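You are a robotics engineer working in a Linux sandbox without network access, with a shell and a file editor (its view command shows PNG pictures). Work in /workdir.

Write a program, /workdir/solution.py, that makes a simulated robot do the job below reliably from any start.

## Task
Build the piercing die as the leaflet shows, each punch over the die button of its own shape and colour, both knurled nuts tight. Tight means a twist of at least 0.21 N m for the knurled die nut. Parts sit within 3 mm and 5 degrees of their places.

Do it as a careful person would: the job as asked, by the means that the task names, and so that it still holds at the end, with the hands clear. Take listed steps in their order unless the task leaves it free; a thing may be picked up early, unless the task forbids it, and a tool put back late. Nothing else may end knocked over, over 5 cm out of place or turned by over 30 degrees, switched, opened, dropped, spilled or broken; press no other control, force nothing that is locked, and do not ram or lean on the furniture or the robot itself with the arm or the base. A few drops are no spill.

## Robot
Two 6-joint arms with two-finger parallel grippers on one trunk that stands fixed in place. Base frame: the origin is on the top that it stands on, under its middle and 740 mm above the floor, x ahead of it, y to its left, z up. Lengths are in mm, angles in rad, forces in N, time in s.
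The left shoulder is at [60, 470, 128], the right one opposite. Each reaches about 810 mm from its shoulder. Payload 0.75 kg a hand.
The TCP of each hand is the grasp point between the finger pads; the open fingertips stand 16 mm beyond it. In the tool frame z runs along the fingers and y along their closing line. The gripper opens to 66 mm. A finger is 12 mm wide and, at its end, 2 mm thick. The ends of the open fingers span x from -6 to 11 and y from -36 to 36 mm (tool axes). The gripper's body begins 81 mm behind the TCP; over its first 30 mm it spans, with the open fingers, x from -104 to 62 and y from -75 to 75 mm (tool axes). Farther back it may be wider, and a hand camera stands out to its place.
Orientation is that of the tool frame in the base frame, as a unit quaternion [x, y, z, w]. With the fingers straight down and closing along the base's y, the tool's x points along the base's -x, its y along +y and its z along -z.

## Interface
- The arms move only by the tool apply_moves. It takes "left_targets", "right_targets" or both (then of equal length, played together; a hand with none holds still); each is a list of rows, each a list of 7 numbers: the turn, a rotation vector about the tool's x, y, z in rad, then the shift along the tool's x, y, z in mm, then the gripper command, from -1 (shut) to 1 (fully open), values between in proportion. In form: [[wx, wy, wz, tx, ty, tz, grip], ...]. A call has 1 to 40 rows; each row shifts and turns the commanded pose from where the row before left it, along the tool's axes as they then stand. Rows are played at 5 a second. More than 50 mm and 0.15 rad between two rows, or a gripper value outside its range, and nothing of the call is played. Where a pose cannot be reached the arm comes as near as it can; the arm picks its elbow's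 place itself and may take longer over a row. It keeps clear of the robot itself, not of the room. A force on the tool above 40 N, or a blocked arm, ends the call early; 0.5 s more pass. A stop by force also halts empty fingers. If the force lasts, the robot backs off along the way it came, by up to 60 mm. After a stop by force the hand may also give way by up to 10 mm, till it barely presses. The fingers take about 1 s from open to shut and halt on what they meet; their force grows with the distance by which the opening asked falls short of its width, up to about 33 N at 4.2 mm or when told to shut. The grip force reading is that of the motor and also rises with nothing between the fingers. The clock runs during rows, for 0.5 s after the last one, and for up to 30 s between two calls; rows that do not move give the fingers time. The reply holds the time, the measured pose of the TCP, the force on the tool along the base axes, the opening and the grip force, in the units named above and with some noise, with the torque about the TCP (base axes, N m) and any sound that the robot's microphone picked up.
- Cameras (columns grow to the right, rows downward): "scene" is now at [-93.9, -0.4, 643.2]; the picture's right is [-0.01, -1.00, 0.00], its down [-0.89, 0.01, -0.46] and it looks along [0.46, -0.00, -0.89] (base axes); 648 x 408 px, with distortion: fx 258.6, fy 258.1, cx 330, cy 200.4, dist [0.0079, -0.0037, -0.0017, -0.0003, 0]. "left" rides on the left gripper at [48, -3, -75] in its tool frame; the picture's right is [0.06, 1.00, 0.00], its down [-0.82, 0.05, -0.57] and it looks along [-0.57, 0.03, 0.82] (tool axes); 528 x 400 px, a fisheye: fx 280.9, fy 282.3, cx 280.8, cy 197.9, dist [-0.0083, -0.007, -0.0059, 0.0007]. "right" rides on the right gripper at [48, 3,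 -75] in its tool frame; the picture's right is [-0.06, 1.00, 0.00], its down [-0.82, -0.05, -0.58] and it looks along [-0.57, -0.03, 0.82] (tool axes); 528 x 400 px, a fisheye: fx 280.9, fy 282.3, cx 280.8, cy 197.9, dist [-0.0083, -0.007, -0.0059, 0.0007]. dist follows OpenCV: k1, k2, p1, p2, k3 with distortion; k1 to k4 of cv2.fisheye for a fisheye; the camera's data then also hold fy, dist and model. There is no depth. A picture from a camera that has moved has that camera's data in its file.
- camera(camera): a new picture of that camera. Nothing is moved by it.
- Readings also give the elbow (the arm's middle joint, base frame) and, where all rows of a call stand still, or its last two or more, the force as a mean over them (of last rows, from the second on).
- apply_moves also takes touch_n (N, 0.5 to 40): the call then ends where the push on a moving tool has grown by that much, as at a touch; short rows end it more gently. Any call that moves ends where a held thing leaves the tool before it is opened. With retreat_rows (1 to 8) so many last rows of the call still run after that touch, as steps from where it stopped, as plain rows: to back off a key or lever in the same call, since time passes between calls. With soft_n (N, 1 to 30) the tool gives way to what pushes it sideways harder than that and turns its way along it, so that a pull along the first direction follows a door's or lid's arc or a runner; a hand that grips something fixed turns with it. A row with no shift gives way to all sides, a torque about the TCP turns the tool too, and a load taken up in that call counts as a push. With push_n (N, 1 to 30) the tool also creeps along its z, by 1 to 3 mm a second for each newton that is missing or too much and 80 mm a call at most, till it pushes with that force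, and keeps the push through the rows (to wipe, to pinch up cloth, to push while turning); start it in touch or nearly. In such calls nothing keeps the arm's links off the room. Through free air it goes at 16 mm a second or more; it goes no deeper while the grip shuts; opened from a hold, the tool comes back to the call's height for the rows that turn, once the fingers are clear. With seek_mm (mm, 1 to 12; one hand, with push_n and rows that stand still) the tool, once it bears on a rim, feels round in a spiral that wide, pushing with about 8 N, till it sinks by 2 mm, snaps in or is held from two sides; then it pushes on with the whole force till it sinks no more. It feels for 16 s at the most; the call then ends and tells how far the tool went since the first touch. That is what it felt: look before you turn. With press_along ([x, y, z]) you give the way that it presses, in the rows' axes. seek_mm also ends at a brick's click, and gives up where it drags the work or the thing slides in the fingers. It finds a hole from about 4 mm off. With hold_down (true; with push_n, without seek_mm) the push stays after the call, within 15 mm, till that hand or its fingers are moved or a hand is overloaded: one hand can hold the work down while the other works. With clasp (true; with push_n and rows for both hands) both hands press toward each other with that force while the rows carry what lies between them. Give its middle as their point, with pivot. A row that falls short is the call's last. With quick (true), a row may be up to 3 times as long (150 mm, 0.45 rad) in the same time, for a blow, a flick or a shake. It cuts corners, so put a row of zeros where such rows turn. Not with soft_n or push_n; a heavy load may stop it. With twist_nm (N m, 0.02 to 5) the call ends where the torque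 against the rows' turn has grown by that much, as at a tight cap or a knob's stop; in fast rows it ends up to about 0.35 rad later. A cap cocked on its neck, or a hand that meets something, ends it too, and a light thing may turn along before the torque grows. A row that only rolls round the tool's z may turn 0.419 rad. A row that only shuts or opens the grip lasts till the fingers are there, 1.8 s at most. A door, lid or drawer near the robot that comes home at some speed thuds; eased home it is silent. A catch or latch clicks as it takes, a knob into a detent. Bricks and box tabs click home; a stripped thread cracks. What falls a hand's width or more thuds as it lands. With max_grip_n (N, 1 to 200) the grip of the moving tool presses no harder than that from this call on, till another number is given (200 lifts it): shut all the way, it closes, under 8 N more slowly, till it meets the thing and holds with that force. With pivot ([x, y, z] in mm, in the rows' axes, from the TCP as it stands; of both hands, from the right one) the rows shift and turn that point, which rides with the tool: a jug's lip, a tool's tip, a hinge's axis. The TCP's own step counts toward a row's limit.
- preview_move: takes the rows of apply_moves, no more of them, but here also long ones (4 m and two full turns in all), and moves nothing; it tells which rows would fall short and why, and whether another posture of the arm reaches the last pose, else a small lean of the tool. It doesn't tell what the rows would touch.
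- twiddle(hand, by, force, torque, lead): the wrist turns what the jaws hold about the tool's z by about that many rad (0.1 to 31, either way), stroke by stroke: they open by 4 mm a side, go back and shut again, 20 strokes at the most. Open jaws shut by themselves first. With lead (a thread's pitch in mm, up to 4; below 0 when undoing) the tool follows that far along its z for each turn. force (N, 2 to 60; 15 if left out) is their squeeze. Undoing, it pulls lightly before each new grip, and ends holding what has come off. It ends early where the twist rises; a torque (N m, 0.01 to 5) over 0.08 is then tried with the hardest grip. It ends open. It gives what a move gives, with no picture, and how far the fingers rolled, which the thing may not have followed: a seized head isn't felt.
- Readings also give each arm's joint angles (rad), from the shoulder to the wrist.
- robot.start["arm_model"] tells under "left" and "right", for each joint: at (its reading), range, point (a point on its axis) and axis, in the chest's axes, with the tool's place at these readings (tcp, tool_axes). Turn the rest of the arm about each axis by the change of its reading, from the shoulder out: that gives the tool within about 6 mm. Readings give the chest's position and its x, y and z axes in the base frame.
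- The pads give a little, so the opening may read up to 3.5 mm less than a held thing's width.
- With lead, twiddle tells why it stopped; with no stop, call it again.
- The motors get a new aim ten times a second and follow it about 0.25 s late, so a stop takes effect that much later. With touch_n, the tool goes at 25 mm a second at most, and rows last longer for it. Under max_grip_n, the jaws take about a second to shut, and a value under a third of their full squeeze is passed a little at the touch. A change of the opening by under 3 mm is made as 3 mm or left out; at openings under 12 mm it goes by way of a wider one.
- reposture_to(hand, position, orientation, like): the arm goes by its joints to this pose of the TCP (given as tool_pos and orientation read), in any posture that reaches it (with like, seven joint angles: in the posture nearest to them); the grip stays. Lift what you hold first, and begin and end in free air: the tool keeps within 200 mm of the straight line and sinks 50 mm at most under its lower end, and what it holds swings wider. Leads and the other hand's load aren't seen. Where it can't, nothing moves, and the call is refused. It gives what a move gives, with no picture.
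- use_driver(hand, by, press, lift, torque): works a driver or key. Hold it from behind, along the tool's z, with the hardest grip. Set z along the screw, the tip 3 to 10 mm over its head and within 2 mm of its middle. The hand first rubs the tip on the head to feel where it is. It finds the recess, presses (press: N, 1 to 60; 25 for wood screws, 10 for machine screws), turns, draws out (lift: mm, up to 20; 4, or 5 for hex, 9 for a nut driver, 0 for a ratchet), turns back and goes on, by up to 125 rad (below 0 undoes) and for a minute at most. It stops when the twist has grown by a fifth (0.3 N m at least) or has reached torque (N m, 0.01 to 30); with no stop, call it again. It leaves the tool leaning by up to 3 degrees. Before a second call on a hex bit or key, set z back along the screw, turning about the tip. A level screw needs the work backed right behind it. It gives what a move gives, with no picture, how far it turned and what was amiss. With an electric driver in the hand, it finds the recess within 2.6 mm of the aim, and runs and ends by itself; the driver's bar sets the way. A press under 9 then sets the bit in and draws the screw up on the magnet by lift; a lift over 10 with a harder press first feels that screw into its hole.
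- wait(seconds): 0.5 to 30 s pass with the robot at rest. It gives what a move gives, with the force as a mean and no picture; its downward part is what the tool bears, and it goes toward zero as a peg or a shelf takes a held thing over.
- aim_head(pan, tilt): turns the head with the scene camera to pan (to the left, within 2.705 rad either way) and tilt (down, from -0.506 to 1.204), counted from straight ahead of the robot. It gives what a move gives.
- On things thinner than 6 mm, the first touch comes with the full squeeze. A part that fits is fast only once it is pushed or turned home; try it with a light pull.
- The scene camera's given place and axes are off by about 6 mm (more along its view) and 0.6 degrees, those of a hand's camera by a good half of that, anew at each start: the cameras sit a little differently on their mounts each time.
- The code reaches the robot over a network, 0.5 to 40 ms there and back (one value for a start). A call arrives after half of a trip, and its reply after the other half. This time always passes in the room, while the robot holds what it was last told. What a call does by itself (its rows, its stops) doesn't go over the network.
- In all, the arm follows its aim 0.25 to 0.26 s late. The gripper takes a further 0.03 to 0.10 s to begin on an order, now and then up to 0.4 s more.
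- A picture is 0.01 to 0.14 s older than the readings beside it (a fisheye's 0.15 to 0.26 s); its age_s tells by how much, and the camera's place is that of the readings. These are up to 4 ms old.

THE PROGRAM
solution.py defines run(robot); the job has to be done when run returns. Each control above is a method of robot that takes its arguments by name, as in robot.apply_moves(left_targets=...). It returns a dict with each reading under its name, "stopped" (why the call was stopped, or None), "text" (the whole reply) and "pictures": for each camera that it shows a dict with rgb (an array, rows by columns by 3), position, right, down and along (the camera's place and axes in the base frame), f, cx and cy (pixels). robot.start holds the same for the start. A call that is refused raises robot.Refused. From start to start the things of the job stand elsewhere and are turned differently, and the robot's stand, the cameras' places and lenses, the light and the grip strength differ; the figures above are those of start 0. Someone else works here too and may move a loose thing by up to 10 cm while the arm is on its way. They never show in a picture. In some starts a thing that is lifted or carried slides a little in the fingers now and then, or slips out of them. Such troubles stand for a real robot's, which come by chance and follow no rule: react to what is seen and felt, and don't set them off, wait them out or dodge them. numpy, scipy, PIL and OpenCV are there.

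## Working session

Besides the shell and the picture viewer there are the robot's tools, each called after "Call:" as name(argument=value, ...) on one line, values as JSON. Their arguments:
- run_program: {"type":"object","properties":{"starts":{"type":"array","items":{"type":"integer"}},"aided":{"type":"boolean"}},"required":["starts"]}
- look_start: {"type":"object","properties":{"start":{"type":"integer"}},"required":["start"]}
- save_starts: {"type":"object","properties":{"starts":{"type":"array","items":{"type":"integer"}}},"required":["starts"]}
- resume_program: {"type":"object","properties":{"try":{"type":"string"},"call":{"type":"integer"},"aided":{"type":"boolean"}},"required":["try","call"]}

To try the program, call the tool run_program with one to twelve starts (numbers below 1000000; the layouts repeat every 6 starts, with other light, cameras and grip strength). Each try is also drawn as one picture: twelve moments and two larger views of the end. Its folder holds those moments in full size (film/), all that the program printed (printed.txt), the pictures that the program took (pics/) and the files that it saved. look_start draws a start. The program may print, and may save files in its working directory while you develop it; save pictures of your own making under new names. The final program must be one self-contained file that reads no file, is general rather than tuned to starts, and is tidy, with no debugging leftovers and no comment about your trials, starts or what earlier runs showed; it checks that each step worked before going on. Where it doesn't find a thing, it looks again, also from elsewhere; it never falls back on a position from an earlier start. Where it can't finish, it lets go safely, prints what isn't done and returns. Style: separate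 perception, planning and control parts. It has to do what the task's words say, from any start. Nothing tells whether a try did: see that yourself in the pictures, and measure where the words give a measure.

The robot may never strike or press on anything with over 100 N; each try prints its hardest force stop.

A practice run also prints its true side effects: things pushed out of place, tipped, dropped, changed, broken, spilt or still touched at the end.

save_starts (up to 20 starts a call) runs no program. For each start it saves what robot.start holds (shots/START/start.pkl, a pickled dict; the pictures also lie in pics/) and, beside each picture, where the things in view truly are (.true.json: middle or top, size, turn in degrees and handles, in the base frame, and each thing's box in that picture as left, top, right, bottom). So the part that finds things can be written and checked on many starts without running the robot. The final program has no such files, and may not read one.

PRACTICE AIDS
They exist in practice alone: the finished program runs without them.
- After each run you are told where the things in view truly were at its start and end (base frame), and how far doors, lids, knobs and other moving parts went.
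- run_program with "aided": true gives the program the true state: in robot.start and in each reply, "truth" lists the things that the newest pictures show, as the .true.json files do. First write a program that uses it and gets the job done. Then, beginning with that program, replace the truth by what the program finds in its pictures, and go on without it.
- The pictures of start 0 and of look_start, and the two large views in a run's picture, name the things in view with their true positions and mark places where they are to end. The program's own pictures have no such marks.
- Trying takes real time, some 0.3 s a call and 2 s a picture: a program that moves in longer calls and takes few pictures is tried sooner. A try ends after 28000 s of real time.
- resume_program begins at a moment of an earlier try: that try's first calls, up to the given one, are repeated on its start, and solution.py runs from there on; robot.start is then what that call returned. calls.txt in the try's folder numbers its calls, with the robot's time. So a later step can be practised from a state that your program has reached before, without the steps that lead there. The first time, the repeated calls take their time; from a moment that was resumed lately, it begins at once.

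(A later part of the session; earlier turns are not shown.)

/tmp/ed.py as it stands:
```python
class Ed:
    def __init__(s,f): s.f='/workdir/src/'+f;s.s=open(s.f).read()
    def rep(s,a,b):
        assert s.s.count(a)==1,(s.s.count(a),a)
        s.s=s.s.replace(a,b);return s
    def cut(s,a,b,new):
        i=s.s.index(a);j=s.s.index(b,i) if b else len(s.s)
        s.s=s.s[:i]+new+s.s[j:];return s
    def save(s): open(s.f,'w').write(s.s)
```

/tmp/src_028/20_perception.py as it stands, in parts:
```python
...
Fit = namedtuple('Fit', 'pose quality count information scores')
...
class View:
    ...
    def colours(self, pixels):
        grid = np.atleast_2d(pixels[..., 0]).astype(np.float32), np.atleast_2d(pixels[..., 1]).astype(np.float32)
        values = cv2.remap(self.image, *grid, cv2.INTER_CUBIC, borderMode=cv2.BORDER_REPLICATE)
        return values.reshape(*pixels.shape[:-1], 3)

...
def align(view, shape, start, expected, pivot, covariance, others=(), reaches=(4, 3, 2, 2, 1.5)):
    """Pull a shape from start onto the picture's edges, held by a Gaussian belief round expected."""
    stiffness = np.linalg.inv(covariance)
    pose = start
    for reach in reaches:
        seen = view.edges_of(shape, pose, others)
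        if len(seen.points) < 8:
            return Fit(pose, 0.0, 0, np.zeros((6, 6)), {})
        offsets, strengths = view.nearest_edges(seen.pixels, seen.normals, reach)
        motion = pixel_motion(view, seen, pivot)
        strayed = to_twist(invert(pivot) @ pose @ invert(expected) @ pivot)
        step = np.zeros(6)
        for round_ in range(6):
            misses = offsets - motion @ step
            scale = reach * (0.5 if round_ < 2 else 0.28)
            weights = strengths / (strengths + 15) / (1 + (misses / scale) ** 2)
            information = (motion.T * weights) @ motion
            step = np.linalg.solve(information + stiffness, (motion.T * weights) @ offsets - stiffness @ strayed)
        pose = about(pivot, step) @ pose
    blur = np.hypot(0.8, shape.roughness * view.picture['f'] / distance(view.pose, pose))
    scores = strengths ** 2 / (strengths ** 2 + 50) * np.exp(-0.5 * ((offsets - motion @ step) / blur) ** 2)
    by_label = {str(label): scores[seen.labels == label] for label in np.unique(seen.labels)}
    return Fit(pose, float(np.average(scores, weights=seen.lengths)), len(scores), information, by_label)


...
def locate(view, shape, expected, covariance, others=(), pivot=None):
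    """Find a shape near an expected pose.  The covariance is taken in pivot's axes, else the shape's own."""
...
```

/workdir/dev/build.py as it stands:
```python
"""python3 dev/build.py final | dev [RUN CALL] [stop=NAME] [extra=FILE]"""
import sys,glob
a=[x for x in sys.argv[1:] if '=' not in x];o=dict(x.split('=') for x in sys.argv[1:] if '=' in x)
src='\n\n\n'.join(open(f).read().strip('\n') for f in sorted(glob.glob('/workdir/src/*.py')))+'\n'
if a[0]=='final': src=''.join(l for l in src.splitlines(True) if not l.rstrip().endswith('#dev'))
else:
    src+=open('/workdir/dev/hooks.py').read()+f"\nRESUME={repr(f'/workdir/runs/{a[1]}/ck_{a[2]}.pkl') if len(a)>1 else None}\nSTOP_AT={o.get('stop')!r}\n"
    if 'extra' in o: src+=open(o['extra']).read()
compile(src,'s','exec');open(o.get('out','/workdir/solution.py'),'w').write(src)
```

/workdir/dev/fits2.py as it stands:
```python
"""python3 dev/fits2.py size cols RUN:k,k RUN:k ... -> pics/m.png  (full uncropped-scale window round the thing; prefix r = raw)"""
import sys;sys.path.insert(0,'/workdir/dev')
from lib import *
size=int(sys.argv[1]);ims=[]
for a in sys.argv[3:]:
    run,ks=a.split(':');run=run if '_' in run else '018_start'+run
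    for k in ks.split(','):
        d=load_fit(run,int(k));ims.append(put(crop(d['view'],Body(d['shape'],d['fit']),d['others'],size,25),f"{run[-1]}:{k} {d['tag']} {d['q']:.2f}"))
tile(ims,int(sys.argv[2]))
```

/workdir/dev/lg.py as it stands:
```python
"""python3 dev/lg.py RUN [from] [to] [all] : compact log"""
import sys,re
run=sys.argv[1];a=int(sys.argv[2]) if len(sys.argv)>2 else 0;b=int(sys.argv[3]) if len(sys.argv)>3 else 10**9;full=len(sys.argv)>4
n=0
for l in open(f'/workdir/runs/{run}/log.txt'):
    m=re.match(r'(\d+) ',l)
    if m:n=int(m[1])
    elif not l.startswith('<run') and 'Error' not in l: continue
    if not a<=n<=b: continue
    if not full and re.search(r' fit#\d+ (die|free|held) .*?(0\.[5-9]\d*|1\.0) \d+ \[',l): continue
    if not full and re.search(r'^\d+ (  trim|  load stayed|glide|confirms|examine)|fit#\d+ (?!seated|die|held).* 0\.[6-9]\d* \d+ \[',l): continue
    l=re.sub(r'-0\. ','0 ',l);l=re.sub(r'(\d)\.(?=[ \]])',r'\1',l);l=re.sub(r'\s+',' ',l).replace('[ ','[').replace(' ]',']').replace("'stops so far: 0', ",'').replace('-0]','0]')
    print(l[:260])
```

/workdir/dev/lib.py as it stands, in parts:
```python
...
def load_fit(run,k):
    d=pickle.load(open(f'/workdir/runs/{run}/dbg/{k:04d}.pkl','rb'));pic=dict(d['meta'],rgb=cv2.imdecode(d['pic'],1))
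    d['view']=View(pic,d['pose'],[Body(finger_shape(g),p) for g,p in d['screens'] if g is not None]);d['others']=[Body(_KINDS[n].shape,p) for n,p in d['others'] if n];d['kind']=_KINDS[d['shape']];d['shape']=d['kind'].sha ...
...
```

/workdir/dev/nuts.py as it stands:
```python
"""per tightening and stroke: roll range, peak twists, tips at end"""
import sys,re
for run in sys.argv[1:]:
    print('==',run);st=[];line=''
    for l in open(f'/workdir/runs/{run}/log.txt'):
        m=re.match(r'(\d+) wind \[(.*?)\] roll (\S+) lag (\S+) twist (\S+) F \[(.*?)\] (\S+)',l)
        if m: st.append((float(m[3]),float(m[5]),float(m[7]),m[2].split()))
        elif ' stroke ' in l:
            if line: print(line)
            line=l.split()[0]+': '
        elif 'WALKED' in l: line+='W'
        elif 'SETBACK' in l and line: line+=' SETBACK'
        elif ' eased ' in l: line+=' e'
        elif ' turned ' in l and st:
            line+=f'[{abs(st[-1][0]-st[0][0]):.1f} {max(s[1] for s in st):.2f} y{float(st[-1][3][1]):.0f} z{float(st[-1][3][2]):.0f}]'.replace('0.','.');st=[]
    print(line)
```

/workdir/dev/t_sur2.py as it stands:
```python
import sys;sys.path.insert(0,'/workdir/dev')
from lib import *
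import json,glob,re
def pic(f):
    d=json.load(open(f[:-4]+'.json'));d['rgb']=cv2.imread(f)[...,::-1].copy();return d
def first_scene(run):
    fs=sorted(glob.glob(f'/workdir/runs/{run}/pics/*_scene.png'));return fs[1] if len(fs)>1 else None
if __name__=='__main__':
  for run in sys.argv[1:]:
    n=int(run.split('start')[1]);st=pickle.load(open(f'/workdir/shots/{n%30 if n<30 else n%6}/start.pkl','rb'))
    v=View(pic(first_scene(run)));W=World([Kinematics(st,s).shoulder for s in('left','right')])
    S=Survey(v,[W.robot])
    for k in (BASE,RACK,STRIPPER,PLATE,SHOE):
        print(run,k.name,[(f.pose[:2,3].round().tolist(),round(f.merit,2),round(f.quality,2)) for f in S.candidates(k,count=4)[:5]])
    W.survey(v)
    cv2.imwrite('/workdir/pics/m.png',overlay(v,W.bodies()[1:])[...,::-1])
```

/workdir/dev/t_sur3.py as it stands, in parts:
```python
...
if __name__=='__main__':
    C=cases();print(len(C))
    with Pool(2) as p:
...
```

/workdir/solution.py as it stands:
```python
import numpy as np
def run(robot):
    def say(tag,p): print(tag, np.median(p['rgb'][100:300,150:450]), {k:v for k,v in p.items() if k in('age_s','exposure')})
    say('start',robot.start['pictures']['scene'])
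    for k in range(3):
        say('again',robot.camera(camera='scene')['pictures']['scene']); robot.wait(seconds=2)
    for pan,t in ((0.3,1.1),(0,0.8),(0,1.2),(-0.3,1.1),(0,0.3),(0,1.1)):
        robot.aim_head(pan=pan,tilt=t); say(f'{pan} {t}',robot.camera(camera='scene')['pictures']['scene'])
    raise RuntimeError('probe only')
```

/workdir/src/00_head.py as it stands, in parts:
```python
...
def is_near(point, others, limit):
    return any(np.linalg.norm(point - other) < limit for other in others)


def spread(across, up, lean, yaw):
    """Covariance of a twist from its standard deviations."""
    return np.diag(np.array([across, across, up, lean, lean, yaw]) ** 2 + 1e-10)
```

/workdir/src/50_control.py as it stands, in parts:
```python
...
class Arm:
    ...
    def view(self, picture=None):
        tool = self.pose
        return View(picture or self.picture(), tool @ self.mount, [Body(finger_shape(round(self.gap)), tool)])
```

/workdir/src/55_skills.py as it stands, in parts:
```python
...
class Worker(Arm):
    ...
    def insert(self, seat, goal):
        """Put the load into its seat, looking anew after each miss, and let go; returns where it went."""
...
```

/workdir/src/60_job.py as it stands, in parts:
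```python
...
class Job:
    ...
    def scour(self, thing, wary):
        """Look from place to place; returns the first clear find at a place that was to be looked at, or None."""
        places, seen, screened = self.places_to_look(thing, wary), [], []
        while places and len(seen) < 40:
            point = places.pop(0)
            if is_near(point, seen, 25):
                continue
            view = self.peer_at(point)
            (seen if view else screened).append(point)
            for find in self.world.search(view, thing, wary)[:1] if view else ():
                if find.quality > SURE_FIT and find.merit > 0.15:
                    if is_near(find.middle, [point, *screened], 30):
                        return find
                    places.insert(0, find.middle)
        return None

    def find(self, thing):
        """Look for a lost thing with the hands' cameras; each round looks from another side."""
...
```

```bash
cd /workdir; cat > /tmp/a.py <<'E'
import sys;sys.path.insert(0,'/workdir/dev')
from t_sur3 import *
R=[]
for n in sorted(os.listdir('shots'),key=int):
    st=pickle.load(open(f'shots/{n}/start.pkl','rb'));P=st['pictures']
    R.append((int(n),[(round(float(np.median(P[c]['rgb'][100:300,150:450] if c=='scene' else P[c]['rgb'][20:140,120:420]))),) for c in('scene','left','right')]))
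print(len(R))
for k in range(3):
    R.sort(key=lambda r:-r[1][k][0]);print(k,[(r[0],*r[1][k]) for r in R[:6]],'...',[(r[0],*r[1][k]) for r in R[-5:]])
E
python3 /tmp/a.py; sed -i "s/C=cases();print/C=[c for c in cases() if c[1]>=int((sys.argv+[0])[1])];print/" dev/t_sur3.py; OMP_NUM_THREADS=1 timeout 570 python3 dev/t_sur3.py 2000
```

```text
170
0 [(1005, 255), (2001, 163), (2050, 160), (2013, 156), (2030, 154), (15, 151)] ... [(1039, 90), (2058, 90), (2010, 89), (1032, 86), (1014, 85)]
1 [(2001, 216), (1060, 201), (1004, 192), (8, 181), (1049, 178), (1036, 175)] ... [(2033, 103), (1045, 103), (2016, 101), (1057, 91), (1017, 89)]
2 [(1004, 196), (2030, 191), (2001, 186), (26, 181), (2057, 181), (1034, 180)] ... [(1056, 100), (1, 100), (2016, 98), (0, 95), (18, 89)]
80
shot2004 L0 5.0s nut 11
shot2050 L4 4.9s cross button 11
```

```bash
cd /workdir; python3 dev/build.py dev; rm -rf /tmp/src_034; cp -r src /tmp/src_034
```

```text
(no output)
```

Call:
run_program(starts=[2001,1060,2016,1057,1004,1031])

```text
start 2001: the program ran to its end; ended at 2752 s after 2170 calls; force stops 2, the hardest at 40 N; side effects: none; picture: runs/038_start2001/film.png
truly, at the start (base frame, mm): die pillar middle [230.0, 355.0, 56.0], turned -90.0 degrees; die pillar middle [230.0, 317.0, 56.0], turned -90.0 degrees; round die button middle [58.0, 159.0, 10.0], turned -92.0 degrees; diamond die button middle [170.0, 209.0, 10.0], turned -110.0 degrees; cross die button middle [183.0, 268.0, 10.0], turned -85.0 degrees; bronze stripper middle [-21.0, 260.0, 5.0], turned -89.0 degrees; pillar spring middle [104.0, 166.0, 23.0], turned -75.0 degrees; pillar spring middle [71.0, 78.0, 23.0], turned -91.0 degrees; punch plate middle [147.0, -282.0, 23.0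], turned -89.0 degrees; round piercing punch middle [230.0, 235.0, 30.0], turned -90.0 degrees; diamond piercing punch middle [230.0, 193.0, 30.0], turned -90.0 degrees; cross piercing punch middle [230.0, 277.0, 30.0], turned -90.0 degrees; top shoe middle [277.0, -211.0, 17.0], turned -76.0 degrees; knurled die nut middle [45.0, -101.0, 10.0], turned 76.0 degrees; knurled die nut middle [62.0, -266.0, 10.0], turned 110.0 degrees; screw carton middle [545.0, 460.0, 30.0], turned -85.0 degrees
truly, at the end (base frame, mm): die pillar middle [160.0, 85.0, 55.0], turned -75.0 degrees; die pillar middle [159.0, -85.0, 55.0], turned -120.0 degrees; bronze stripper middle [160.0, 0.0, 40.0], turned -90.0 degrees; pillar spring middle [160.0, 85.0, 45.0], turned -75.0 degrees; pillar spring middle [159.0, -85.0, 45.0], turned -89.0 degrees; punch plate middle [160.0, 0.0, 90.0], turned -91.0 degrees; top shoe middle [160.0, 0.0, 105.0], turned 89.0 degrees; knurled die nut middle [160.0, 58.0, 110.0], turned 10.0 degrees; knurled die nut middle [159.0, -58.0, 110.0], turned 81.0 degrees; screw carton middle [545.0, 460.0, 30.0], turned -85.0 degrees; leaflet middle [474.0, 19.0, 133.0], turned -86.0 degrees
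Setback: the cross button has slipped out of the fingers.
Setback: the round punch is not where it was.
Setback: the round punch is nowhere to be seen.
Setback: the cross punch has slipped out of the fingers.
Setback: the top shoe has slipped out of the fingers.
The die is built and both nuts are tight.
END 2170 4869s

start 1060: the program ran to its end; ended at 2714 s after 2122 calls; force stops 0; side effects: none; picture: runs/038_start1060/film.png
truly, at the start (base frame, mm): die pillar middle [230.0, 405.0, 56.0], turned -90.0 degrees; die pillar middle [230.0, 367.0, 56.0], turned -90.0 degrees; round die button middle [176.0, 248.0, 10.0], turned -72.0 degrees; diamond die button middle [164.0, 198.0, 10.0], turned -67.0 degrees; cross die button middle [145.0, 313.0, 10.0], turned -93.0 degrees; bronze stripper middle [29.0, 299.0, 5.0], turned -118.0 degrees; pillar spring middle [51.0, 151.0, 23.0], turned -59.0 degrees; pillar spring middle [-8.0, 120.0, 23.0], turned -60.0 degrees; punch plate middle [113.0, -222.0, 23.0], turned -80.0 degrees; round piercing punch middle [230.0, 285.0, 30.0], turned -90.0 degrees; diamond piercing punch middle [230.0, 243.0, 30.0], turned -90.0 degrees; cross piercing punch middle [230.0, 327.0, 30.0], turned -90.0 degrees; top shoe middle [229.0, -262.0, 17.0], turned -80.0 degrees; knurled die nut middle [-7.0, -90.0, 10.0], turned 103.0 degrees; knurled die nut middle [-26.0, -172.0, 10.0], turned 68.0 degrees; leaflet middle [461.0, 158.0, 133.0], turned -100.0 degrees
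truly, at the end (base frame, mm): die pillar middle [161.0, 135.0, 55.0], turned -105.0 degrees; die pillar middle [160.0, -35.0, 55.0], turned 99.0 degrees; bronze stripper middle [160.0, 50.0, 40.0], turned -90.0 degrees; pillar spring middle [160.0, -35.0, 45.0], turned -46.0 degrees; pillar spring middle [160.0, 135.0, 45.0], turned 105.0 degrees; punch plate middle [160.0, 50.0, 90.0], turned -90.0 degrees; top shoe middle [160.0, 50.0, 105.0], turned 90.0 degrees; knurled die nut middle [161.0, 108.0, 110.0], turned 107.0 degrees; knurled die nut middle [160.0, -8.0, 110.0], turned 35.0 degrees; leaflet middle [461.0, 158.0, 133.0], turned -100.0 degrees; screw carton middle [545.0, 510.0, 30.0], turned -85.0 degrees
Setback: the stripper has slid too far in the fingers.
Setback: the round punch is not where it was.
Setback: the round punch is nowhere to be seen.
Setback: the nut is not where it was.
The die is built and both nuts are tight.
END 2122 4879s

start 2016: the program ran to its end; ended at 2434 s after 2069 calls; force stops 0; side effects: none; picture: runs/038_start2016/film.png
truly, at the start (base frame, mm): die pillar middle [70.0, -305.0, 56.0], turned 90.0 degrees; die pillar middle [70.0, -267.0, 56.0], turned 90.0 degrees; round die button middle [134.0, -205.0, 10.0], turned 123.0 degrees; diamond die button middle [208.0, -89.0, 10.0], turned 66.0 degrees; cross die button middle [173.0, -305.0, 10.0], turned 85.0 degrees; bronze stripper middle [289.0, -172.0, 5.0], turned 91.0 degrees; pillar spring middle [338.0, 41.0, 23.0], turned 91.0 degrees; pillar spring middle [279.0, 132.0, 23.0], turned 81.0 degrees; punch plate middle [198.0, 310.0, 23.0], turned 90.0 degrees; round piercing punch middle [70.0, -185.0, 30.0], turned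 90.0 degrees; diamond piercing punch middle [70.0, -143.0, 30.0], turned 90.0 degrees; cross piercing punch middle [70.0, -227.0, 30.0], turned 90.0 degrees; top shoe middle [55.0, 223.0, 17.0], turned 61.0 degrees; knurled die nut middle [268.0, 208.0, 10.0], turned -95.0 degrees; knurled die nut middle [286.0, 266.0, 10.0], turned -121.0 degrees
truly, at the end (base frame, mm): die pillar middle [140.0, -34.0, 55.0], turned 64.0 degrees; die pillar middle [140.0, 135.0, 55.0], turned -59.0 degrees; bronze stripper middle [140.0, 50.0, 40.0], turned 90.0 degrees; pillar spring middle [140.0, -35.0, 45.0], turned 45.0 degrees; pillar spring middle [140.0, 135.0, 45.0], turned 65.0 degrees; punch plate middle [140.0, 51.0, 90.0], turned 90.0 degrees; top shoe middle [140.0, 51.0, 105.0], turned 90.0 degrees; knurled die nut middle [140.0, 109.0, 110.0], turned -137.0 degrees; knurled die nut middle [140.0, -7.0, 110.0], turned -152.0 degrees
The die is built and both nuts are tight.
END 2069 4657s

start 1057: the program ran to its end; ended at 2049 s after 1763 calls; force stops 0; side effects: none; picture: runs/038_start1057/film.png
truly, at the start (base frame, mm): die pillar middle [70.0, -305.0, 56.0], turned 90.0 degrees; die pillar middle [70.0, -267.0, 56.0], turned 90.0 degrees; round die button middle [179.0, -224.0, 10.0], turned 52.0 degrees; diamond die button middle [145.0, -102.0, 10.0], turned 89.0 degrees; cross die button middle [160.0, -306.0, 10.0], turned 62.0 degrees; bronze stripper middle [275.0, -155.0, 5.0], turned 86.0 degrees; pillar spring middle [163.0, -159.0, 23.0], turned 69.0 degrees; pillar spring middle [249.0, 83.0, 23.0], turned 55.0 degrees; punch plate middle [167.0, 314.0, 23.0], turned 89.0 degrees; round piercing punch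 middle [70.0, -185.0, 30.0], turned 90.0 degrees; diamond piercing punch middle [70.0, -143.0, 30.0], turned 90.0 degrees; cross piercing punch middle [70.0, -227.0, 30.0], turned 90.0 degrees; top shoe middle [70.0, 223.0, 17.0], turned 67.0 degrees; knurled die nut middle [262.0, 244.0, 10.0], turned -105.0 degrees; knurled die nut middle [332.0, 199.0, 10.0], turned -89.0 degrees
truly, at the end (base frame, mm): die pillar middle [140.0, -35.0, 55.0], turned 120.0 degrees; die pillar middle [140.0, 135.0, 55.0], turned -75.0 degrees; bronze stripper middle [140.0, 50.0, 40.0], turned 90.0 degrees; pillar spring middle [140.0, -35.0, 45.0], turned 83.0 degrees; pillar spring middle [140.0, 136.0, 45.0], turned 38.0 degrees; punch plate middle [140.0, 51.0, 90.0], turned 90.0 degrees; top shoe middle [140.0, 51.0, 105.0], turned 90.0 degrees; knurled die nut middle [140.0, 109.0, 110.0], turned -139.0 degrees; knurled die nut middle [139.0, -7.0, 110.0], turned -160.0 degrees
The die is built and both nuts are tight.
END 1763 4077s

start 1004: the program ran to its end; ended at 2672 s after 2147 calls; force stops 0; side effects: none; picture: runs/038_start1004/film.png
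truly, at the start (base frame, mm): die pillar middle [230.0, 355.0, 56.0], turned -90.0 degrees; die pillar middle [230.0, 317.0, 56.0], turned -90.0 degrees; round die button middle [163.0, 139.0, 10.0], turned -96.0 degrees; diamond die button middle [177.0, 193.0, 10.0], turned -79.0 degrees; cross die button middle [18.0, 322.0, 10.0], turned -57.0 degrees; bronze stripper middle [75.0, 268.0, 5.0], turned -95.0 degrees; pillar spring middle [69.0, 114.0, 23.0], turned -97.0 degrees; pillar spring middle [18.0, 115.0, 23.0], turned -87.0 degrees; punch plate middle [126.0, -244.0, 23.0], turned -78.0 degrees; round piercing punch middle [230.0, 235.0, 30.0], turned -90.0 degrees; diamond piercing punch middle [230.0, 193.0, 30.0], turned -90.0 degrees; cross piercing punch middle [230.0, 277.0, 30.0], turned -90.0 degrees; top shoe middle [277.0, -192.0, 17.0], turned -112.0 degrees; knurled die nut middle [-20.0, -106.0, 10.0], turned 52.0 degrees; knurled die nut middle [48.0, -305.0, 10.0], turned 84.0 degrees; screw carton middle [545.0, 460.0, 30.0], turned -85.0 degrees
truly, at the end (base frame, mm): die pillar middle [161.0, 85.0, 55.0], turned -75.0 degrees; die pillar middle [160.0, -85.0, 55.0], turned 92.0 degrees; bronze stripper middle [160.0, 0.0, 40.0], turned -90.0 degrees; pillar spring middle [161.0, 85.0, 45.0], turned 176.0 degrees; pillar spring middle [160.0, -85.0, 45.0], turned -118.0 degrees; punch plate middle [161.0, -1.0, 90.0], turned -91.0 degrees; top shoe middle [161.0, -1.0, 105.0], turned -91.0 degrees; knurled die nut middle [161.0, 57.0, 110.0], turned -13.0 degrees; knurled die nut middle [160.0, -59.0, 110.0], turned 52.0 degrees; screw carton middle [545.0, 460.0, 30.0], turned -85.0 degrees; leaflet middle [485.0, 66.0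, 133.0], turned -96.0 degrees
Setback: the round punch is not where it was.
Setback: the round punch is nowhere to be seen.
Setback: the round punch is not where it was.
The die is built and both nuts are tight.
END 2147 5106s

start 1031: the program ran to its end; ended at 2397 s after 1999 calls; force stops 1, the hardest at 40 N; side effects: none; picture: runs/038_start1031/film.png
truly, at the start (base frame, mm): die pillar middle [230.0, 305.0, 56.0], turned -90.0 degrees; die pillar middle [230.0, 267.0, 56.0], turned -90.0 degrees; round die button middle [130.0, 223.0, 10.0], turned -88.0 degrees; diamond die button middle [165.0, 110.0, 10.0], turned -118.0 degrees; cross die button middle [172.0, 165.0, 10.0], turned -122.0 degrees; bronze stripper middle [34.0, 195.0, 5.0], turned -76.0 degrees; pillar spring middle [77.0, 63.0, 23.0], turned -88.0 degrees; pillar spring middle [44.0, -78.0, 23.0], turned -71.0 degrees; punch plate middle [147.0, -305.0, 23.0], turned -75.0 degrees; round piercing punch middle [230.0, 185.0, 30.0], turned -90.0 degrees; diamond piercing punch middle [230.0, 143.0, 30.0], turned -90.0 degrees; cross piercing punch middle [230.0, 227.0, 30.0], turned -90.0 degrees; top shoe middle [270.0, -260.0, 17.0], turned -104.0 degrees; knurled die nut middle [24.0, -179.0, 10.0], turned 85.0 degrees; knurled die nut middle [29.0, -316.0, 10.0], turned 109.0 degrees; leaflet middle [472.0, -13.0, 133.0], turned -85.0 degrees
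truly, at the end (base frame, mm): die pillar middle [160.0, -135.0, 55.0], turned -121.0 degrees; die pillar middle [160.0, 35.0, 55.0], turned -90.0 degrees; bronze stripper middle [160.0, -50.0, 40.0], turned -90.0 degrees; pillar spring middle [161.0, 35.0, 45.0], turned 122.0 degrees; pillar spring middle [160.0, -135.0, 45.0], turned 110.0 degrees; punch plate middle [160.0, -50.0, 90.0], turned -90.0 degrees; top shoe middle [160.0, -50.0, 105.0], turned -90.0 degrees; knurled die nut middle [161.0, 8.0, 110.0], turned 14.0 degrees; knurled die nut middle [160.0, -108.0, 110.0], turned 4.0 degrees; screw carton middle [545.0, 410.0, 30.0], turned -85.0 degrees; leaflet middle [472.0, -13.0, 133.0], turned -85.0 degrees
Setback: the round punch has slipped out of the fingers.
Setback: the nut is not where it was.
The die is built and both nuts are tight.
END 1999 4800s
```

```bash
cd /workdir; for s in 2001 1060 1004 1031; do echo == $s; python3 dev/lg.py 038_start$s 0 9999 all | grep -B2 -E "SETBACK" | grep -v "^--" | cut -c1-150; done
```

```text
== 2001
407 rebase ['stops so far: 1, the hardest at 40 N'] [-0.4 -2.3 4.2 0.9 -0.2 -0.2] 
408 rebase ['stops so far: 1, the hardest at 40 N'] [-1.9 0.5 3.5 0.2 0.7 0] 
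408 SETBACK the cross button has slipped out of the fingers 
798 leg round punch left final 0.0 [232.1 236.8 63 0 0 -60.3] 
802 fit#138 round punch 0.43 92 [-0.8 0 -0.1 0 0 0] 
802 SETBACK the round punch is not where it was 
947 fit#250 berth round punch 0.0 0 [0 0 0 0 0 0] 
947 search round punch 
947 SETBACK the round punch is nowhere to be seen 
1200 rebase ['stops so far: 2, the hardest at 40 N'] [5.2 -1.9 5.3 0.7 1.2 0] 
1201 rebase ['stops so far: 2, the hardest at 40 N'] [0.1 0.7 3.2 0.2 0.4 -0.1] 
1201 SETBACK the cross punch has slipped out of the fingers 
1300 rebase ['stops so far: 2, the hardest at 40 N'] [4.1 3.8 10.1 -1.5 1.1 0.1] 
1301 rebase ['stops so far: 2, the hardest at 40 N'] [-2.4 -0.6 5.6 -0.4 1.2 0] 
1301 SETBACK the top shoe has slipped out of the fingers 
== 1060
477 load WIDE [0.17, 0.31, 0.36, 0.72] [0.3 0 -1.3 0 -29.4 0.7] 
477 fit#76 held stripper 0.72 197 [0 -0.5 -0.9 -29.4 -0.1 0.7] 
477 SETBACK the stripper has slid too far in the fingers 
805 leg round punch left final 0.0 [227.5 280.3 63 0 0 -59.5] 
809 fit#143 round punch 0.38 91 [-0.6 4 0 0 0 0] 
809 SETBACK the round punch is not where it was 
943 search round punch [381 -73 25] t0 m0.07 q0.22; [414 -62 25] t0 m0.06 q0.25; [406 -53 9] t84 m0.05 q0.26; [433 -62 9] t84 m0.04 q0.28; 
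943 fit#244 search round punch 0.22 0 [155.1 -356.4 -5 0 0 -90.5] 
943 SETBACK the round punch is nowhere to be seen 
1373 leg nut right [285 45 0 0 0 -14.5] 13.9 [-6.7 -94.9 21.3 23.5 -23.5 87.8] 
1377 fit#374 nut 0.1 143 [5 7.3 0.2 0 0 0] 
1377 SETBACK the nut is not where it was 
== 1004
793 leg round punch left final 0.0 [228.6 232.3 63 0 0 -59.4] 
797 fit#136 round punch 0.39 95 [-1.3 -0.3 0 0 0 0] 
797 SETBACK the round punch is not where it was 
937 search round punch [388 -165 25] t0 m0.08 q0.30; [13 -240 9] t84 m0.02 q0.09; [12 -241 9] t84 m0.02 q0.09; 
937 fit#247 search round punch 0.3 0 [161.5 -399.8 -5 0 0 -90.5] 
937 SETBACK the round punch is nowhere to be seen 
948 leg round punch left final 0.0 [227.1 230.7 63 0 0 -74.4] 
952 fit#253 round punch 0.43 94 [-0.5 0.2 0 0 0 0] 
952 SETBACK the round punch is not where it was 
== 1031
865 rebase ['stops so far: 1, the hardest at 40 N'] [1.8 0.6 4.8 -0.1 0.9 0] 
866 rebase ['stops so far: 1, the hardest at 40 N'] [-2.5 0.7 7.1 0.4 1.5 -0.2] 
866 SETBACK the round punch has slipped out of the fingers 
1160 fit#208 nut 0.87 124 [-1.1 -0.2 -0.3 0 0 0] 
1162 fit#209 nut 0.02 132 [-0.7 -0.3 0 0 0 0] 
1162 SETBACK the nut is not where it was 
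```

```bash
cd /workdir; python3 dev/fits2.py 330 4 038_start2001:138 038_start1060:143,374 038_start1004:136,253 038_start1031:208,209; python3 dev/lg.py 038_start1060 1377 1400 | cut -c1-150 | head -12;  python3 dev/lg.py 038_start1031 1162 1185 | cut -c1-150 | head; python3 dev/lg.py 038_start2001 802 965 | grep -E "berth|search round punch \[2[23]" | cut -c1-110 | head -12
```

```text
1377 fit#374 nut 0.1 143 [5 7.3 0.2 0 0 0] 
1377 SETBACK the nut is not where it was 
1380 CHECKPOINT fitting the nut robot 1788s real 2100s 
1387 search nut [83 -55 9] t0 m0.52 q0.84; [89 -56 9] t180 m0.47 q0.86; [84 -52 14] t90 m0.33 q0.61; [82 -53 14] t90 m0.33 q0.60; 
1390 search nut [83 -55 9] t0 m0.39 q0.88; [85 -54 9] t180 m0.26 q0.67; [80 -56 14] t90 m0.20 q0.49; [77 -59 14] t90 m0.18 q0.43; 
1391 preview right hand would fall short: row 26 (row 26: the arm would meet the robot's body; short by 6.0 mm and 0.0 rad; no clear posture reaches t
1392 leg nut right [285 45 0 0 0 -14.5] 16.5 [83.3 -59.5 21.3 23.5 -23.5 87.8] 
1162 fit#209 nut 0.02 132 [-0.7 -0.3 0 0 0 0] 
1162 SETBACK the nut is not where it was 
1165 CHECKPOINT fitting the nut robot 1366s real 1633s 
1171 search nut [96 -210 9] t0 m0.63 q0.77; [98 -212 10] t180 m0.57 q0.79; [93 -207 14] t90 m0.40 q0.57; [94 -211 14] t90 m0.37 q0.53; 
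1174 search nut [94 -210 9] t0 m0.43 q0.79; [96 -209 9] t180 m0.34 q0.72; [92 -211 14] t90 m0.17 q0.37; [96 -209 14] t90 m0.16 q0.35; 
1174 costs [[0.5, 8.1], [0.0, 7.7]] 
1175 leg nut right final 0.5 [97.5 -209.4 20 0 0 15] 
811 search round punch [230 242 30] t0 m0.41 q0.73; 
814 fit#142 berth round punch 0.4 96 [-1.1 0.7 0 0.3 -0.1 0] 
817 fit#144 berth round punch 0.4 102 [-0.8 1.5 0 0.1 0.1 0] 
820 search round punch [230 239 30] t0 m0.48 q0.85; 
823 fit#149 berth round punch 0.58 104 [-0.6 1.2 0 -0.1 -0.3 0] 
823 search round punch [230 241 30] t0 m0.35 q0.63; 
826 search round punch [228 239 30] t0 m0.52 q0.92; [198 216 9] t84 m0.14 q0.38; [230 241 41] t85 m0.13 q0.33;
829 fit#155 berth round punch 0.0 0 [0 0 0 0 0 0] 
832 search round punch [231 240 30] t0 m0.50 q0.89; [227 223 42] t80 m0.05 q0.44; [226 222 42] t86 m0.05 q0.41
835 fit#160 berth round punch 0.0 0 [0 0 0 0 0 0] 
838 fit#162 berth round punch 0.0 0 [0 0 0 0 0 0] 
841 fit#165 berth round punch 0.0 0 [0 0 0 0 0 0] 
```

View /workdir/pics/m.png

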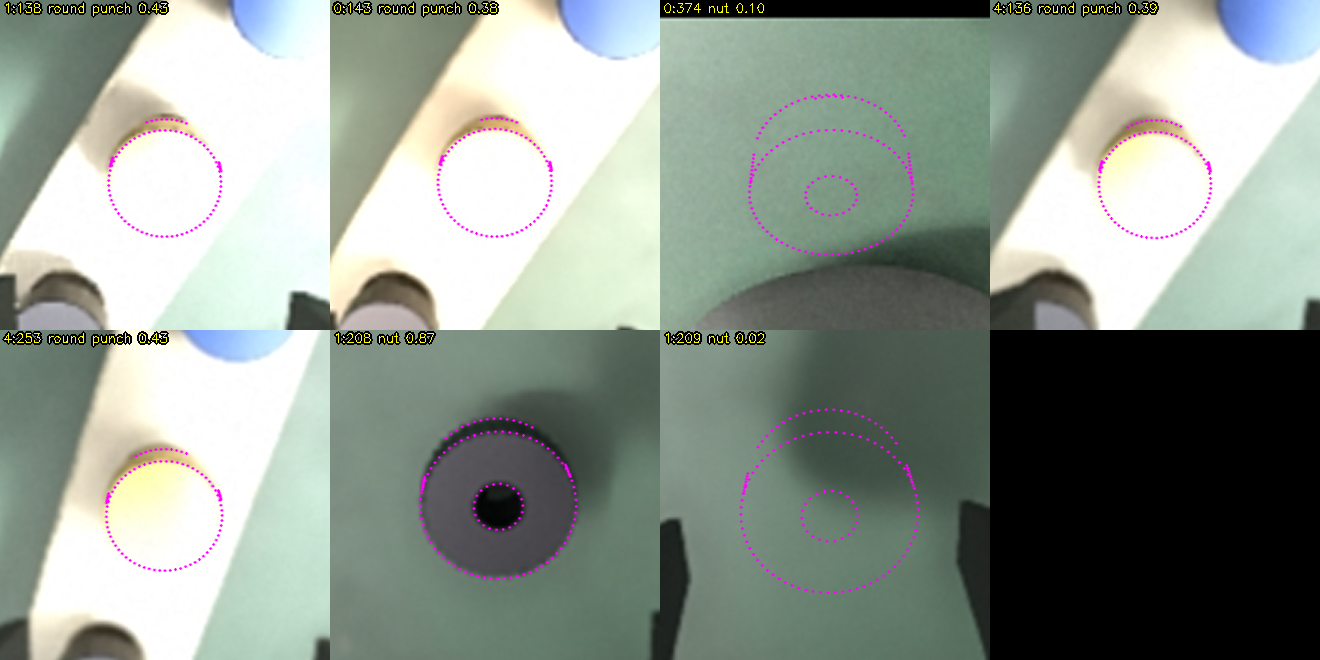

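```bash
cd /workdir; cat > /tmp/e.py <<'E'
import sys;sys.path.insert(0,'/workdir/dev')
from ed import Ed
e=Ed('20_perception.py')
e.rep("""    return Fit(pose, float(np.average(scores, weights=seen.lengths)), len(scores), information, by_label)
""","""    burnt_out = (view.colours(seen.pixels).min(1) > 240) & (scores < 0.2)
    quality = np.average(scores, weights=seen.lengths * np.where(burnt_out, 0.5, 1))
    return Fit(pose, float(quality), len(scores), information, by_label)
""").save()
e=Ed('60_job.py')
e.rep("if is_near(find.middle, [point, *screened], 30):","if find.merit > 0.45 or is_near(find.middle, [point, *screened], 30):")
e.rep('''"""Look from place to place; returns the first clear find at a place that was to be looked at, or None."""''','''"""Look from place to place, and more closely at anything glimpsed on the way; returns a clear find or None."""''').save()
E
python3 /tmp/e.py; cat > /tmp/a.py <<'E'
import sys,re,glob;sys.path.insert(0,'/workdir/dev')
from lib import *
for run,k in (('038_start2001',138),('038_start1060',143),('038_start1004',136),('038_start1004',253)):
    d=load_fit(run,k);f=locate(d['view'],d['shape'],d['expected'],spread(5,0.5,0.003,0.003),d['others']);print(run,round(d['q'],2),round(f.quality,2))
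# top finds with merit>0.42 against the place finally found
for r in sorted(glob.glob('/workdir/runs/0[23][5-9]_start*')):
    try: L=open(r+'/log.txt').read().split('\n')
    except OSError: continue
    cur=[]
    for l in L:
        m=re.match(r'(\d+) search ([a-z ]+) \[([^\]]+)\] t(\d+) m([\d.]+) q([\d.]+)',l)
        if m: cur.append((m[1],m[2],np.array(m[3].split(),float),int(m[4]),float(m[5]),float(m[6])))
        if 'nowhere' in l: cur=[]
        if re.match(r'\d+ (leg|costs|FOUND|DRAG)',l) and cur:
            for c in cur:
                last=[x for x in cur if x[1]==c[1]][-1]
                if c[4]>0.4 and (np.linalg.norm(c[2]-last[2])>15 or abs(c[3]-last[3])>20): print(r[-11:],c,last[2:4])
            cur=[]
E
python3 /tmp/a.py; python3 dev/nuts.py 038_start2001 038_start1060 038_start2016 038_start1057 038_start1004 038_start1031 2>&1 | cut -c1-220 | tail -42
```

```text
038_start2001 0.43 0.56
038_start1060 0.38 0.5
038_start1004 0.39 0.46
038_start1004 0.43 0.51
027_start21 ('418', 'pillar', array([ 429., -135.,    8.]), 90, 0.43, 0.73) (array([ 411., -113.,    8.]), 90)
029_start26 ('155', 'pillar', array([412., 116.,  88.]), 0, 0.44, 0.78) (array([408., 132.,  56.]), 0)
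029_start26 ('171', 'pillar', array([227., 322.,  51.]), 0, 0.58, 0.8) (array([408., 132.,  56.]), 0)
029_start29 ('1026', 'diamond punch', array([55., 91., 25.]), 0, 0.46, 0.7) (array([ 50., 100.,   9.]), 83)
029_start29 ('1223', 'cross punch', array([271., 142.,  25.]), 0, 0.57, 0.66) (array([272., 150.,  10.]), 86)
8_start2001 ('1018', 'round punch', array([236., 236.,  56.]), 0, 0.55, 0.96) (array([229., 240.,  30.]), 0)
== 038_start2001
1528: [5.0 .13 y65 z110][5.0 .13 y64 z112][5.0 .12 y65 z111][5.0 .13 y64 z111][5.1 .13 y65 z112][1.5 .12 y64 z112]
1721: [4.9 .10 y-52 z110][4.9 .12 y-51 z112][4.9 .13 y-53 z111][4.9 .14 y-50 z111][4.9 .13 y-51 z112][4.9 .14 y-51 z111][4.9 .15 y-54 z108][2.2 .40 y-53 z111] e
1992: [5.0 .13 y64 z113][4.5 .45 y65 z112]
2065: [3.2 .43 y-51 z111]
2109: W[.4 .43 y68 z110]W[.9 .47 y65 z110][.4 .42 y65 z112]
== 038_start1060
1485: [4.9 .18 y109 z110][4.9 .17 y108 z111][4.8 .19 y110 z111][4.9 .16 y110 z112][4.8 .17 y110 z110][2.3 .10 y111 z112]
1677: [5.1 .12 y-7 z109][5.1 .11 y-5 z111][5.1 .14 y-5 z110][5.1 .15 y-6 z110][5.0 .13 y-6 z110][5.1 .16 y-7 z111][5.0 .20 y-6 z111][1.2 .45 y-6 z110] e
1961: [4.9 .15 y109 z111][4.9 .16 y109 z111][2.6 .43 y109 z112]
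2059: [2.4 .42 y-7 z111]
2100: [.2 .48 y109 z112]
== 038_start2016
1472: [4.9 .12 y-4 z111][4.9 .14 y-4 z112][4.9 .13 y-4 z112][4.9 .17 y-5 z110][4.9 .13 y-4 z111][2.2 .07 y-5 z112]
1668: [5.0 .16 y111 z112][5.0 .13 y111 z111][5.0 .12 y111 z111][5.0 .15 y112 z111][5.0 .14 y110 z111][5.0 .15 y111 z110][5.0 .15 y111 z110][1.4 .36 y110 z113] e
1935: [4.9 .14 y-5 z110][4.7 .43 y-5 z112]
2010: [2.8 .46 y112 z112]
2047: [.0 .57 y-6 z112]
== 038_start1057
1153: [5.0 .13 y0 z110][5.0 .11 y-1 z108][5.0 .11 y-1 z110][5.1 .16 y-2 z108][5.0 .13 y-3 z110][1.5 .12 y-1 z111]
1359: [5.0 .12 y116 z111][5.0 .14 y116 z110][5.0 .11 y115 z111][5.0 .13 y115 z111][5.0 .12 y115 z112][5.0 .13 y115 z111][5.0 .13 y114 z112][1.5 .38 y115 z112] e
1618: [5.0 .14 y-1 z110][4.9 .49 y-1 z111]
1697: [2.9 .42 y115 z111]
1739: [.3 .53 y-1 z111]
== 038_start1004
1495: [4.9 .12 y55 z110][4.9 .12 y55 z112][4.9 .12 y55 z112][4.9 .13 y55 z111][4.9 .11 y56 z112][2.2 .07 y57 z113]
1682: [5.0 .13 y-61 z111][5.1 .13 y-60 z111][5.0 .13 y-62 z112][5.0 .15 y-60 z112][5.0 .15 y-60 z111][5.1 .14 y-60 z110][5.0 .17 y-60 z111][1.7 .44 y-58 z112] e
1956: [4.9 .15 y55 z111][4.2 .45 y56 z112]
2031: W[.3 .39 y-62 z111]W[.7 .44 y-60 z112][.2 .31 y-61 z113]
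2095: W[.7 .38 y54 z112][2.1 .56 y55 z110]
== 038_start1031
1332: [4.9 .12 y14 z111][4.9 .11 y12 z112][4.9 .13 y14 z110][4.9 .13 y15 z110][4.9 .14 y14 z111][2.1 .08 y12 z112]
1527: [4.9 .12 y-102 z111][4.9 .10 y-102 z112][4.9 .12 y-102 z111][4.9 .13 y-102 z112][4.9 .14 y-101 z112][4.9 .14 y-101 z112][4.9 .13 y-102 z111][2.2 .44 y-100 z112] e
1785: [4.9 .13 y13 z112][4.9 .14 y13 z112][1.1 .48 y14 z112]
1878: [2.6 .41 y-102 z112]
1914: W[.7 .38 y16 z110]W[.9 .32 y14 z111]W[.7 .41 y16 z113][1.1 .43 y14 z111]
```

```bash
cd /workdir; python3 - <<'E'
import sys;sys.path.insert(0,'/workdir/dev')
from ed import Ed
Ed('60_job.py').rep("if find.merit > 0.45 or is_near(find.middle, [point, *screened], 30):","if is_near(find.middle, screened + (seen if find.merit > 0.42 else [point]), 30):").save()
E
cat dev/nuts2.py; cat dev/x_retighten.py; python3 dev/lg.py 038_start1004 2000 2147 all | grep -E "wind|turned|WALK|round nut|gap" | cut -c1-110 | awk 'NR<=100'
```

```text
import sys,re
run,a,b=sys.argv[1],int(sys.argv[2]),int(sys.argv[3]);line=''
for l in open(f'/workdir/runs/{run}/log.txt'):
    if not l[0].isdigit() or not a<=int(l.split()[0])<=b: continue
    m=re.match(r'(\d+) wind \[(.*?)\] roll (\S+) lag (\S+) twist (\S+) F \[(.*?)\] (\S+)',l)
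    if m:
        p=[float(x) for x in m[2].split()];line+=f' {m[3]}:{float(m[5])*100:.0f}/{m[4]}'+(f'({p[0]:.0f},{p[1]:.0f},{p[2]:.0f} g{m[7]})' if len(sys.argv)>4 else '')
    elif ' turned ' in l: print(l.split()[0],line);line=''
def _run(robot):
    job=Job(robot)
    try:
        job.prepare();job.build()
        nuts=[t for t in job.world.things if t.kind is NUT]
        first=min(nuts,key=lambda t:t.when)
        trace('RECHECK');job.tighten(first)
    except Setback as s:
        print('Giving up',s);job.get_clear()
    job.finish()
_t=Job.tighten
def _tt(self,nut):
    nut.when=_SPY[0].n;_t(self,nut)
Job.tighten=_tt
2000 wind [156.6 56.6 112.4] roll 1.03 lag -7 twist 0.05 F [-6 16 3] 27.0 
2001 wind [157.2 56.8 112.5] roll 0.68 lag -10 twist 0.09 F [-4 14 5] 27.0 
2002 wind [157.7 56.7 112.3] roll 0.36 lag -10 twist 0.07 F [-4 11 8] 27.0 
2003 wind [158.5 54.7 112] roll 0.02 lag -11 twist 0.15 F [-2 12 4] 26.6 
2004 wind [158.3 54.6 111.9] roll -0.25 lag -15 twist 0.13 F [-4 15 2] 26.6 
2005 wind [158 54.6 111.8] roll -0.54 lag -14 twist 0.15 F [-4 15 2] 26.6 
2006 wind [157.7 54.6 111.8] roll -0.82 lag -12 twist 0.16 F [-4 17 2] 26.6 
2007 wind [157.6 54.7 111.7] roll -1.08 lag -16 twist 0.22 F [-3 8 6] 26.6 
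2008 wind [157.3 54.8 111.7] roll -1.3 lag -17 twist 0.26 F [-2 4 11] 26.6 
2009 wind [157.3 55.2 111.7] roll -1.48 lag -18 twist 0.33 F [-4 11 6] 26.6 
2010 wind [157.2 55.3 111.7] roll -1.6 lag -23 twist 0.35 F [-4 12 8] 26.6 
2011 wind [157.1 55.4 111.5] roll -1.7 lag -22 twist 0.38 F [-2 12 6] 26.6 
2012 wind [157.1 55.4 111.5] roll -1.76 lag -28 twist 0.39 F [-3 11 7] 26.6 
2013 wind [157.2 55.6 111.5] roll -1.81 lag -29 twist 0.42 F [-3 9 7] 26.6 
2014 wind [157.3 55.9 111.6] roll -1.85 lag -23 twist 0.45 F [-5 16 5] 26.6 
2014 turned [157.3 55.9 111.6] roll -1.85 lag -23 twist 0.45 F [-5 16 5] 26.6 
2038 round nut [-2.8 0.11 -1.31] [0.6 1 0] lead [-1 0 -7 3 2 3] F [-1 -5 2] 
2040 gap 26.6 
2043 wind [155.6 -61.5 111] roll -2.48 lag 20 twist 0.15 F [-1 -4 4] 26.6 
2044 wind [153.3 -61.9 110.9] roll -2.21 lag 23 twist 0.39 F [-4 -12 5] 27.0 
2045 wind [151.8 -61.7 110.8] roll -2.14 lag 16 twist 0.15 F [-4 -9 4] 26.6 
2045 WALKED None 4.1 0.3 
2045 turned [151.8 -61.7 110.8] roll -2.14 lag 16 twist 0.15 F [-4 -9 4] 26.6 
2053 round nut [0.71 -0.71 -0.78] [0.4 0 0] lead [-1 -2 -5 1 1 -2] F [-2 -8 1] 
2055 gap 26.6 
2058 wind [157.9 -61.2 112] roll -2.48 lag 21 twist 0.21 F [-2 -1 7] 26.6 
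2059 wind [157.8 -60.9 111.6] roll -2.26 lag 27 twist 0.33 F [-2 -6 5] 27.0 
2060 wind [157.9 -60.8 111.5] roll -2.14 lag 15 twist 0.17 F [-1 -2 4] 27.4 
2061 wind [155.9 -60.6 111.4] roll -1.9 lag 28 twist 0.4 F [-4 -8 3] 26.6 
2062 wind [155.4 -60.4 111.4] roll -1.85 lag 31 twist 0.44 F [-1 -3 6] 26.6 
2063 wind [155.1 -60.6 111.5] roll -1.81 lag 28 twist 0.39 F [-3 -5 6] 27.0 
2064 wind [154.6 -60.2 111.5] roll -1.75 lag 26 twist 0.3 F [-3 -5 4] 27.0 
2064 WALKED None 3.3 0.5 
2064 turned [154.6 -60.2 111.5] roll -1.75 lag 26 twist 0.3 F [-3 -5 4] 27.0 
2072 round nut [-0.19 -0.73 1.09] [0.3 -0.6 0] lead [-3 -37 -7 3 2 -3] F [3 13 -2] 
2074 gap 26.6 
2077 wind [157.4 -61.7 113.3] roll -2.48 lag 13 twist 0.17 F [-4 -15 1] 26.6 
2078 wind [156.7 -61.3 112.8] roll -2.26 lag 28 twist 0.31 F [-2 -4 4] 27.4 
2078 turned [156.7 -61.3 112.8] roll -2.26 lag 28 twist 0.31 F [-2 -4 4] 27.4 
2102 round nut [-0.29 -0.96 -0.3] [-0.5 0.4 0] lead [4 -46 10 -3 -8 8] F [4 -13 1] 
2104 gap 26.6 
2107 wind [156.6 53.1 112] roll 2.4 lag -11 twist 0.07 F [-4 14 2] 26.6 
2108 wind [155.9 53.8 111.7] roll 2.07 lag -28 twist 0.37 F [-3 8 2] 26.6 
2109 wind [155.6 53.9 111.7] roll 1.99 lag -29 twist 0.36 F [-6 14 2] 26.6 
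2110 wind [155.1 53.9 111.6] roll 1.9 lag -24 twist 0.38 F [-7 15 1] 26.6 
2111 wind [154.1 53.7 111.6] roll 1.82 lag -21 twist 0.31 F [-4 7 6] 27.0 
2112 wind [152.6 53.8 111.7] roll 1.7 lag -15 twist 0.18 F [-4 5 9] 26.6 
2112 WALKED None 3.3 0.6 
2112 turned [152.6 53.8 111.7] roll 1.7 lag -15 twist 0.18 F [-4 5 9] 26.6 
2117 round nut [0.01 0.04 -0.43] [-0.2 0.6 0] lead [4 -49 7 -3 -13 7] F [2 -12 -2] 
2119 gap 26.6 
2122 wind [157.5 54.8 112.2] roll 2.42 lag -24 twist 0.36 F [-1 -1 7] 27.0 
2123 wind [157.5 54.9 112.1] roll 2.34 lag -21 twist 0.34 F [-1 0 5] 27.0 
2124 wind [157.5 55.1 112] roll 2.25 lag -15 twist 0.25 F [-2 6 3] 27.4 
2125 wind [157.5 55.5 111.7] roll 2.08 lag -8 twist 0.16 F [-1 6 4] 27.0 
2126 wind [157.1 55.5 111.3] roll 1.86 lag -22 twist 0.38 F [-4 6 4] 27.0 
2127 wind [157.2 55.7 111.2] roll 1.81 lag -22 twist 0.33 F [-5 14 1] 27.0 
2128 wind [157.3 55.7 111.1] roll 1.73 lag -19 twist 0.25 F [-2 3 6] 27.4 
2129 wind [157.4 56 111] roll 1.57 lag -12 twist 0.14 F [-2 5 5] 27.0 
2130 wind [158.7 56 110.8] roll 1.34 lag -20 twist 0.35 F [-2 3 7] 27.0 
2131 wind [159 55.9 110.7] roll 1.29 lag -24 twist 0.35 F [-1 3 7] 27.0 
2132 wind [159.1 55.9 110.8] roll 1.23 lag -22 twist 0.3 F [0 2 6] 27.4 
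2133 wind [159.8 55.9 110.8] roll 1.13 lag -14 twist 0.25 F [0 3 5] 27.4 
2134 wind [159.9 55.4 110.8] roll 0.99 lag -9 twist 0.06 F [-1 4 5] 27.0 
2135 wind [159.3 55.2 110.2] roll 0.71 lag -19 twist 0.33 F [-1 6 3] 27.4 
2136 wind [159.2 55.3 110.2] roll 0.64 lag -16 twist 0.29 F [-3 9 2] 27.4 
2137 wind [159.3 55.1 110.1] roll 0.54 lag -14 twist 0.17 F [0 -3 8] 27.4 
2138 wind [159.2 55 110.2] roll 0.36 lag -24 twist 0.34 F [0 1 3] 26.6 
2139 wind [159.2 55 110.2] roll 0.31 lag -32 twist 0.5 F [-4 11 0] 26.6 
2140 wind [159.1 55 110.2] roll 0.27 lag -33 twist 0.56 F [-4 10 0] 26.6 
2140 turned [159.1 55 110.2] roll 0.27 lag -33 twist 0.56 F [-4 10 0] 26.6 
```

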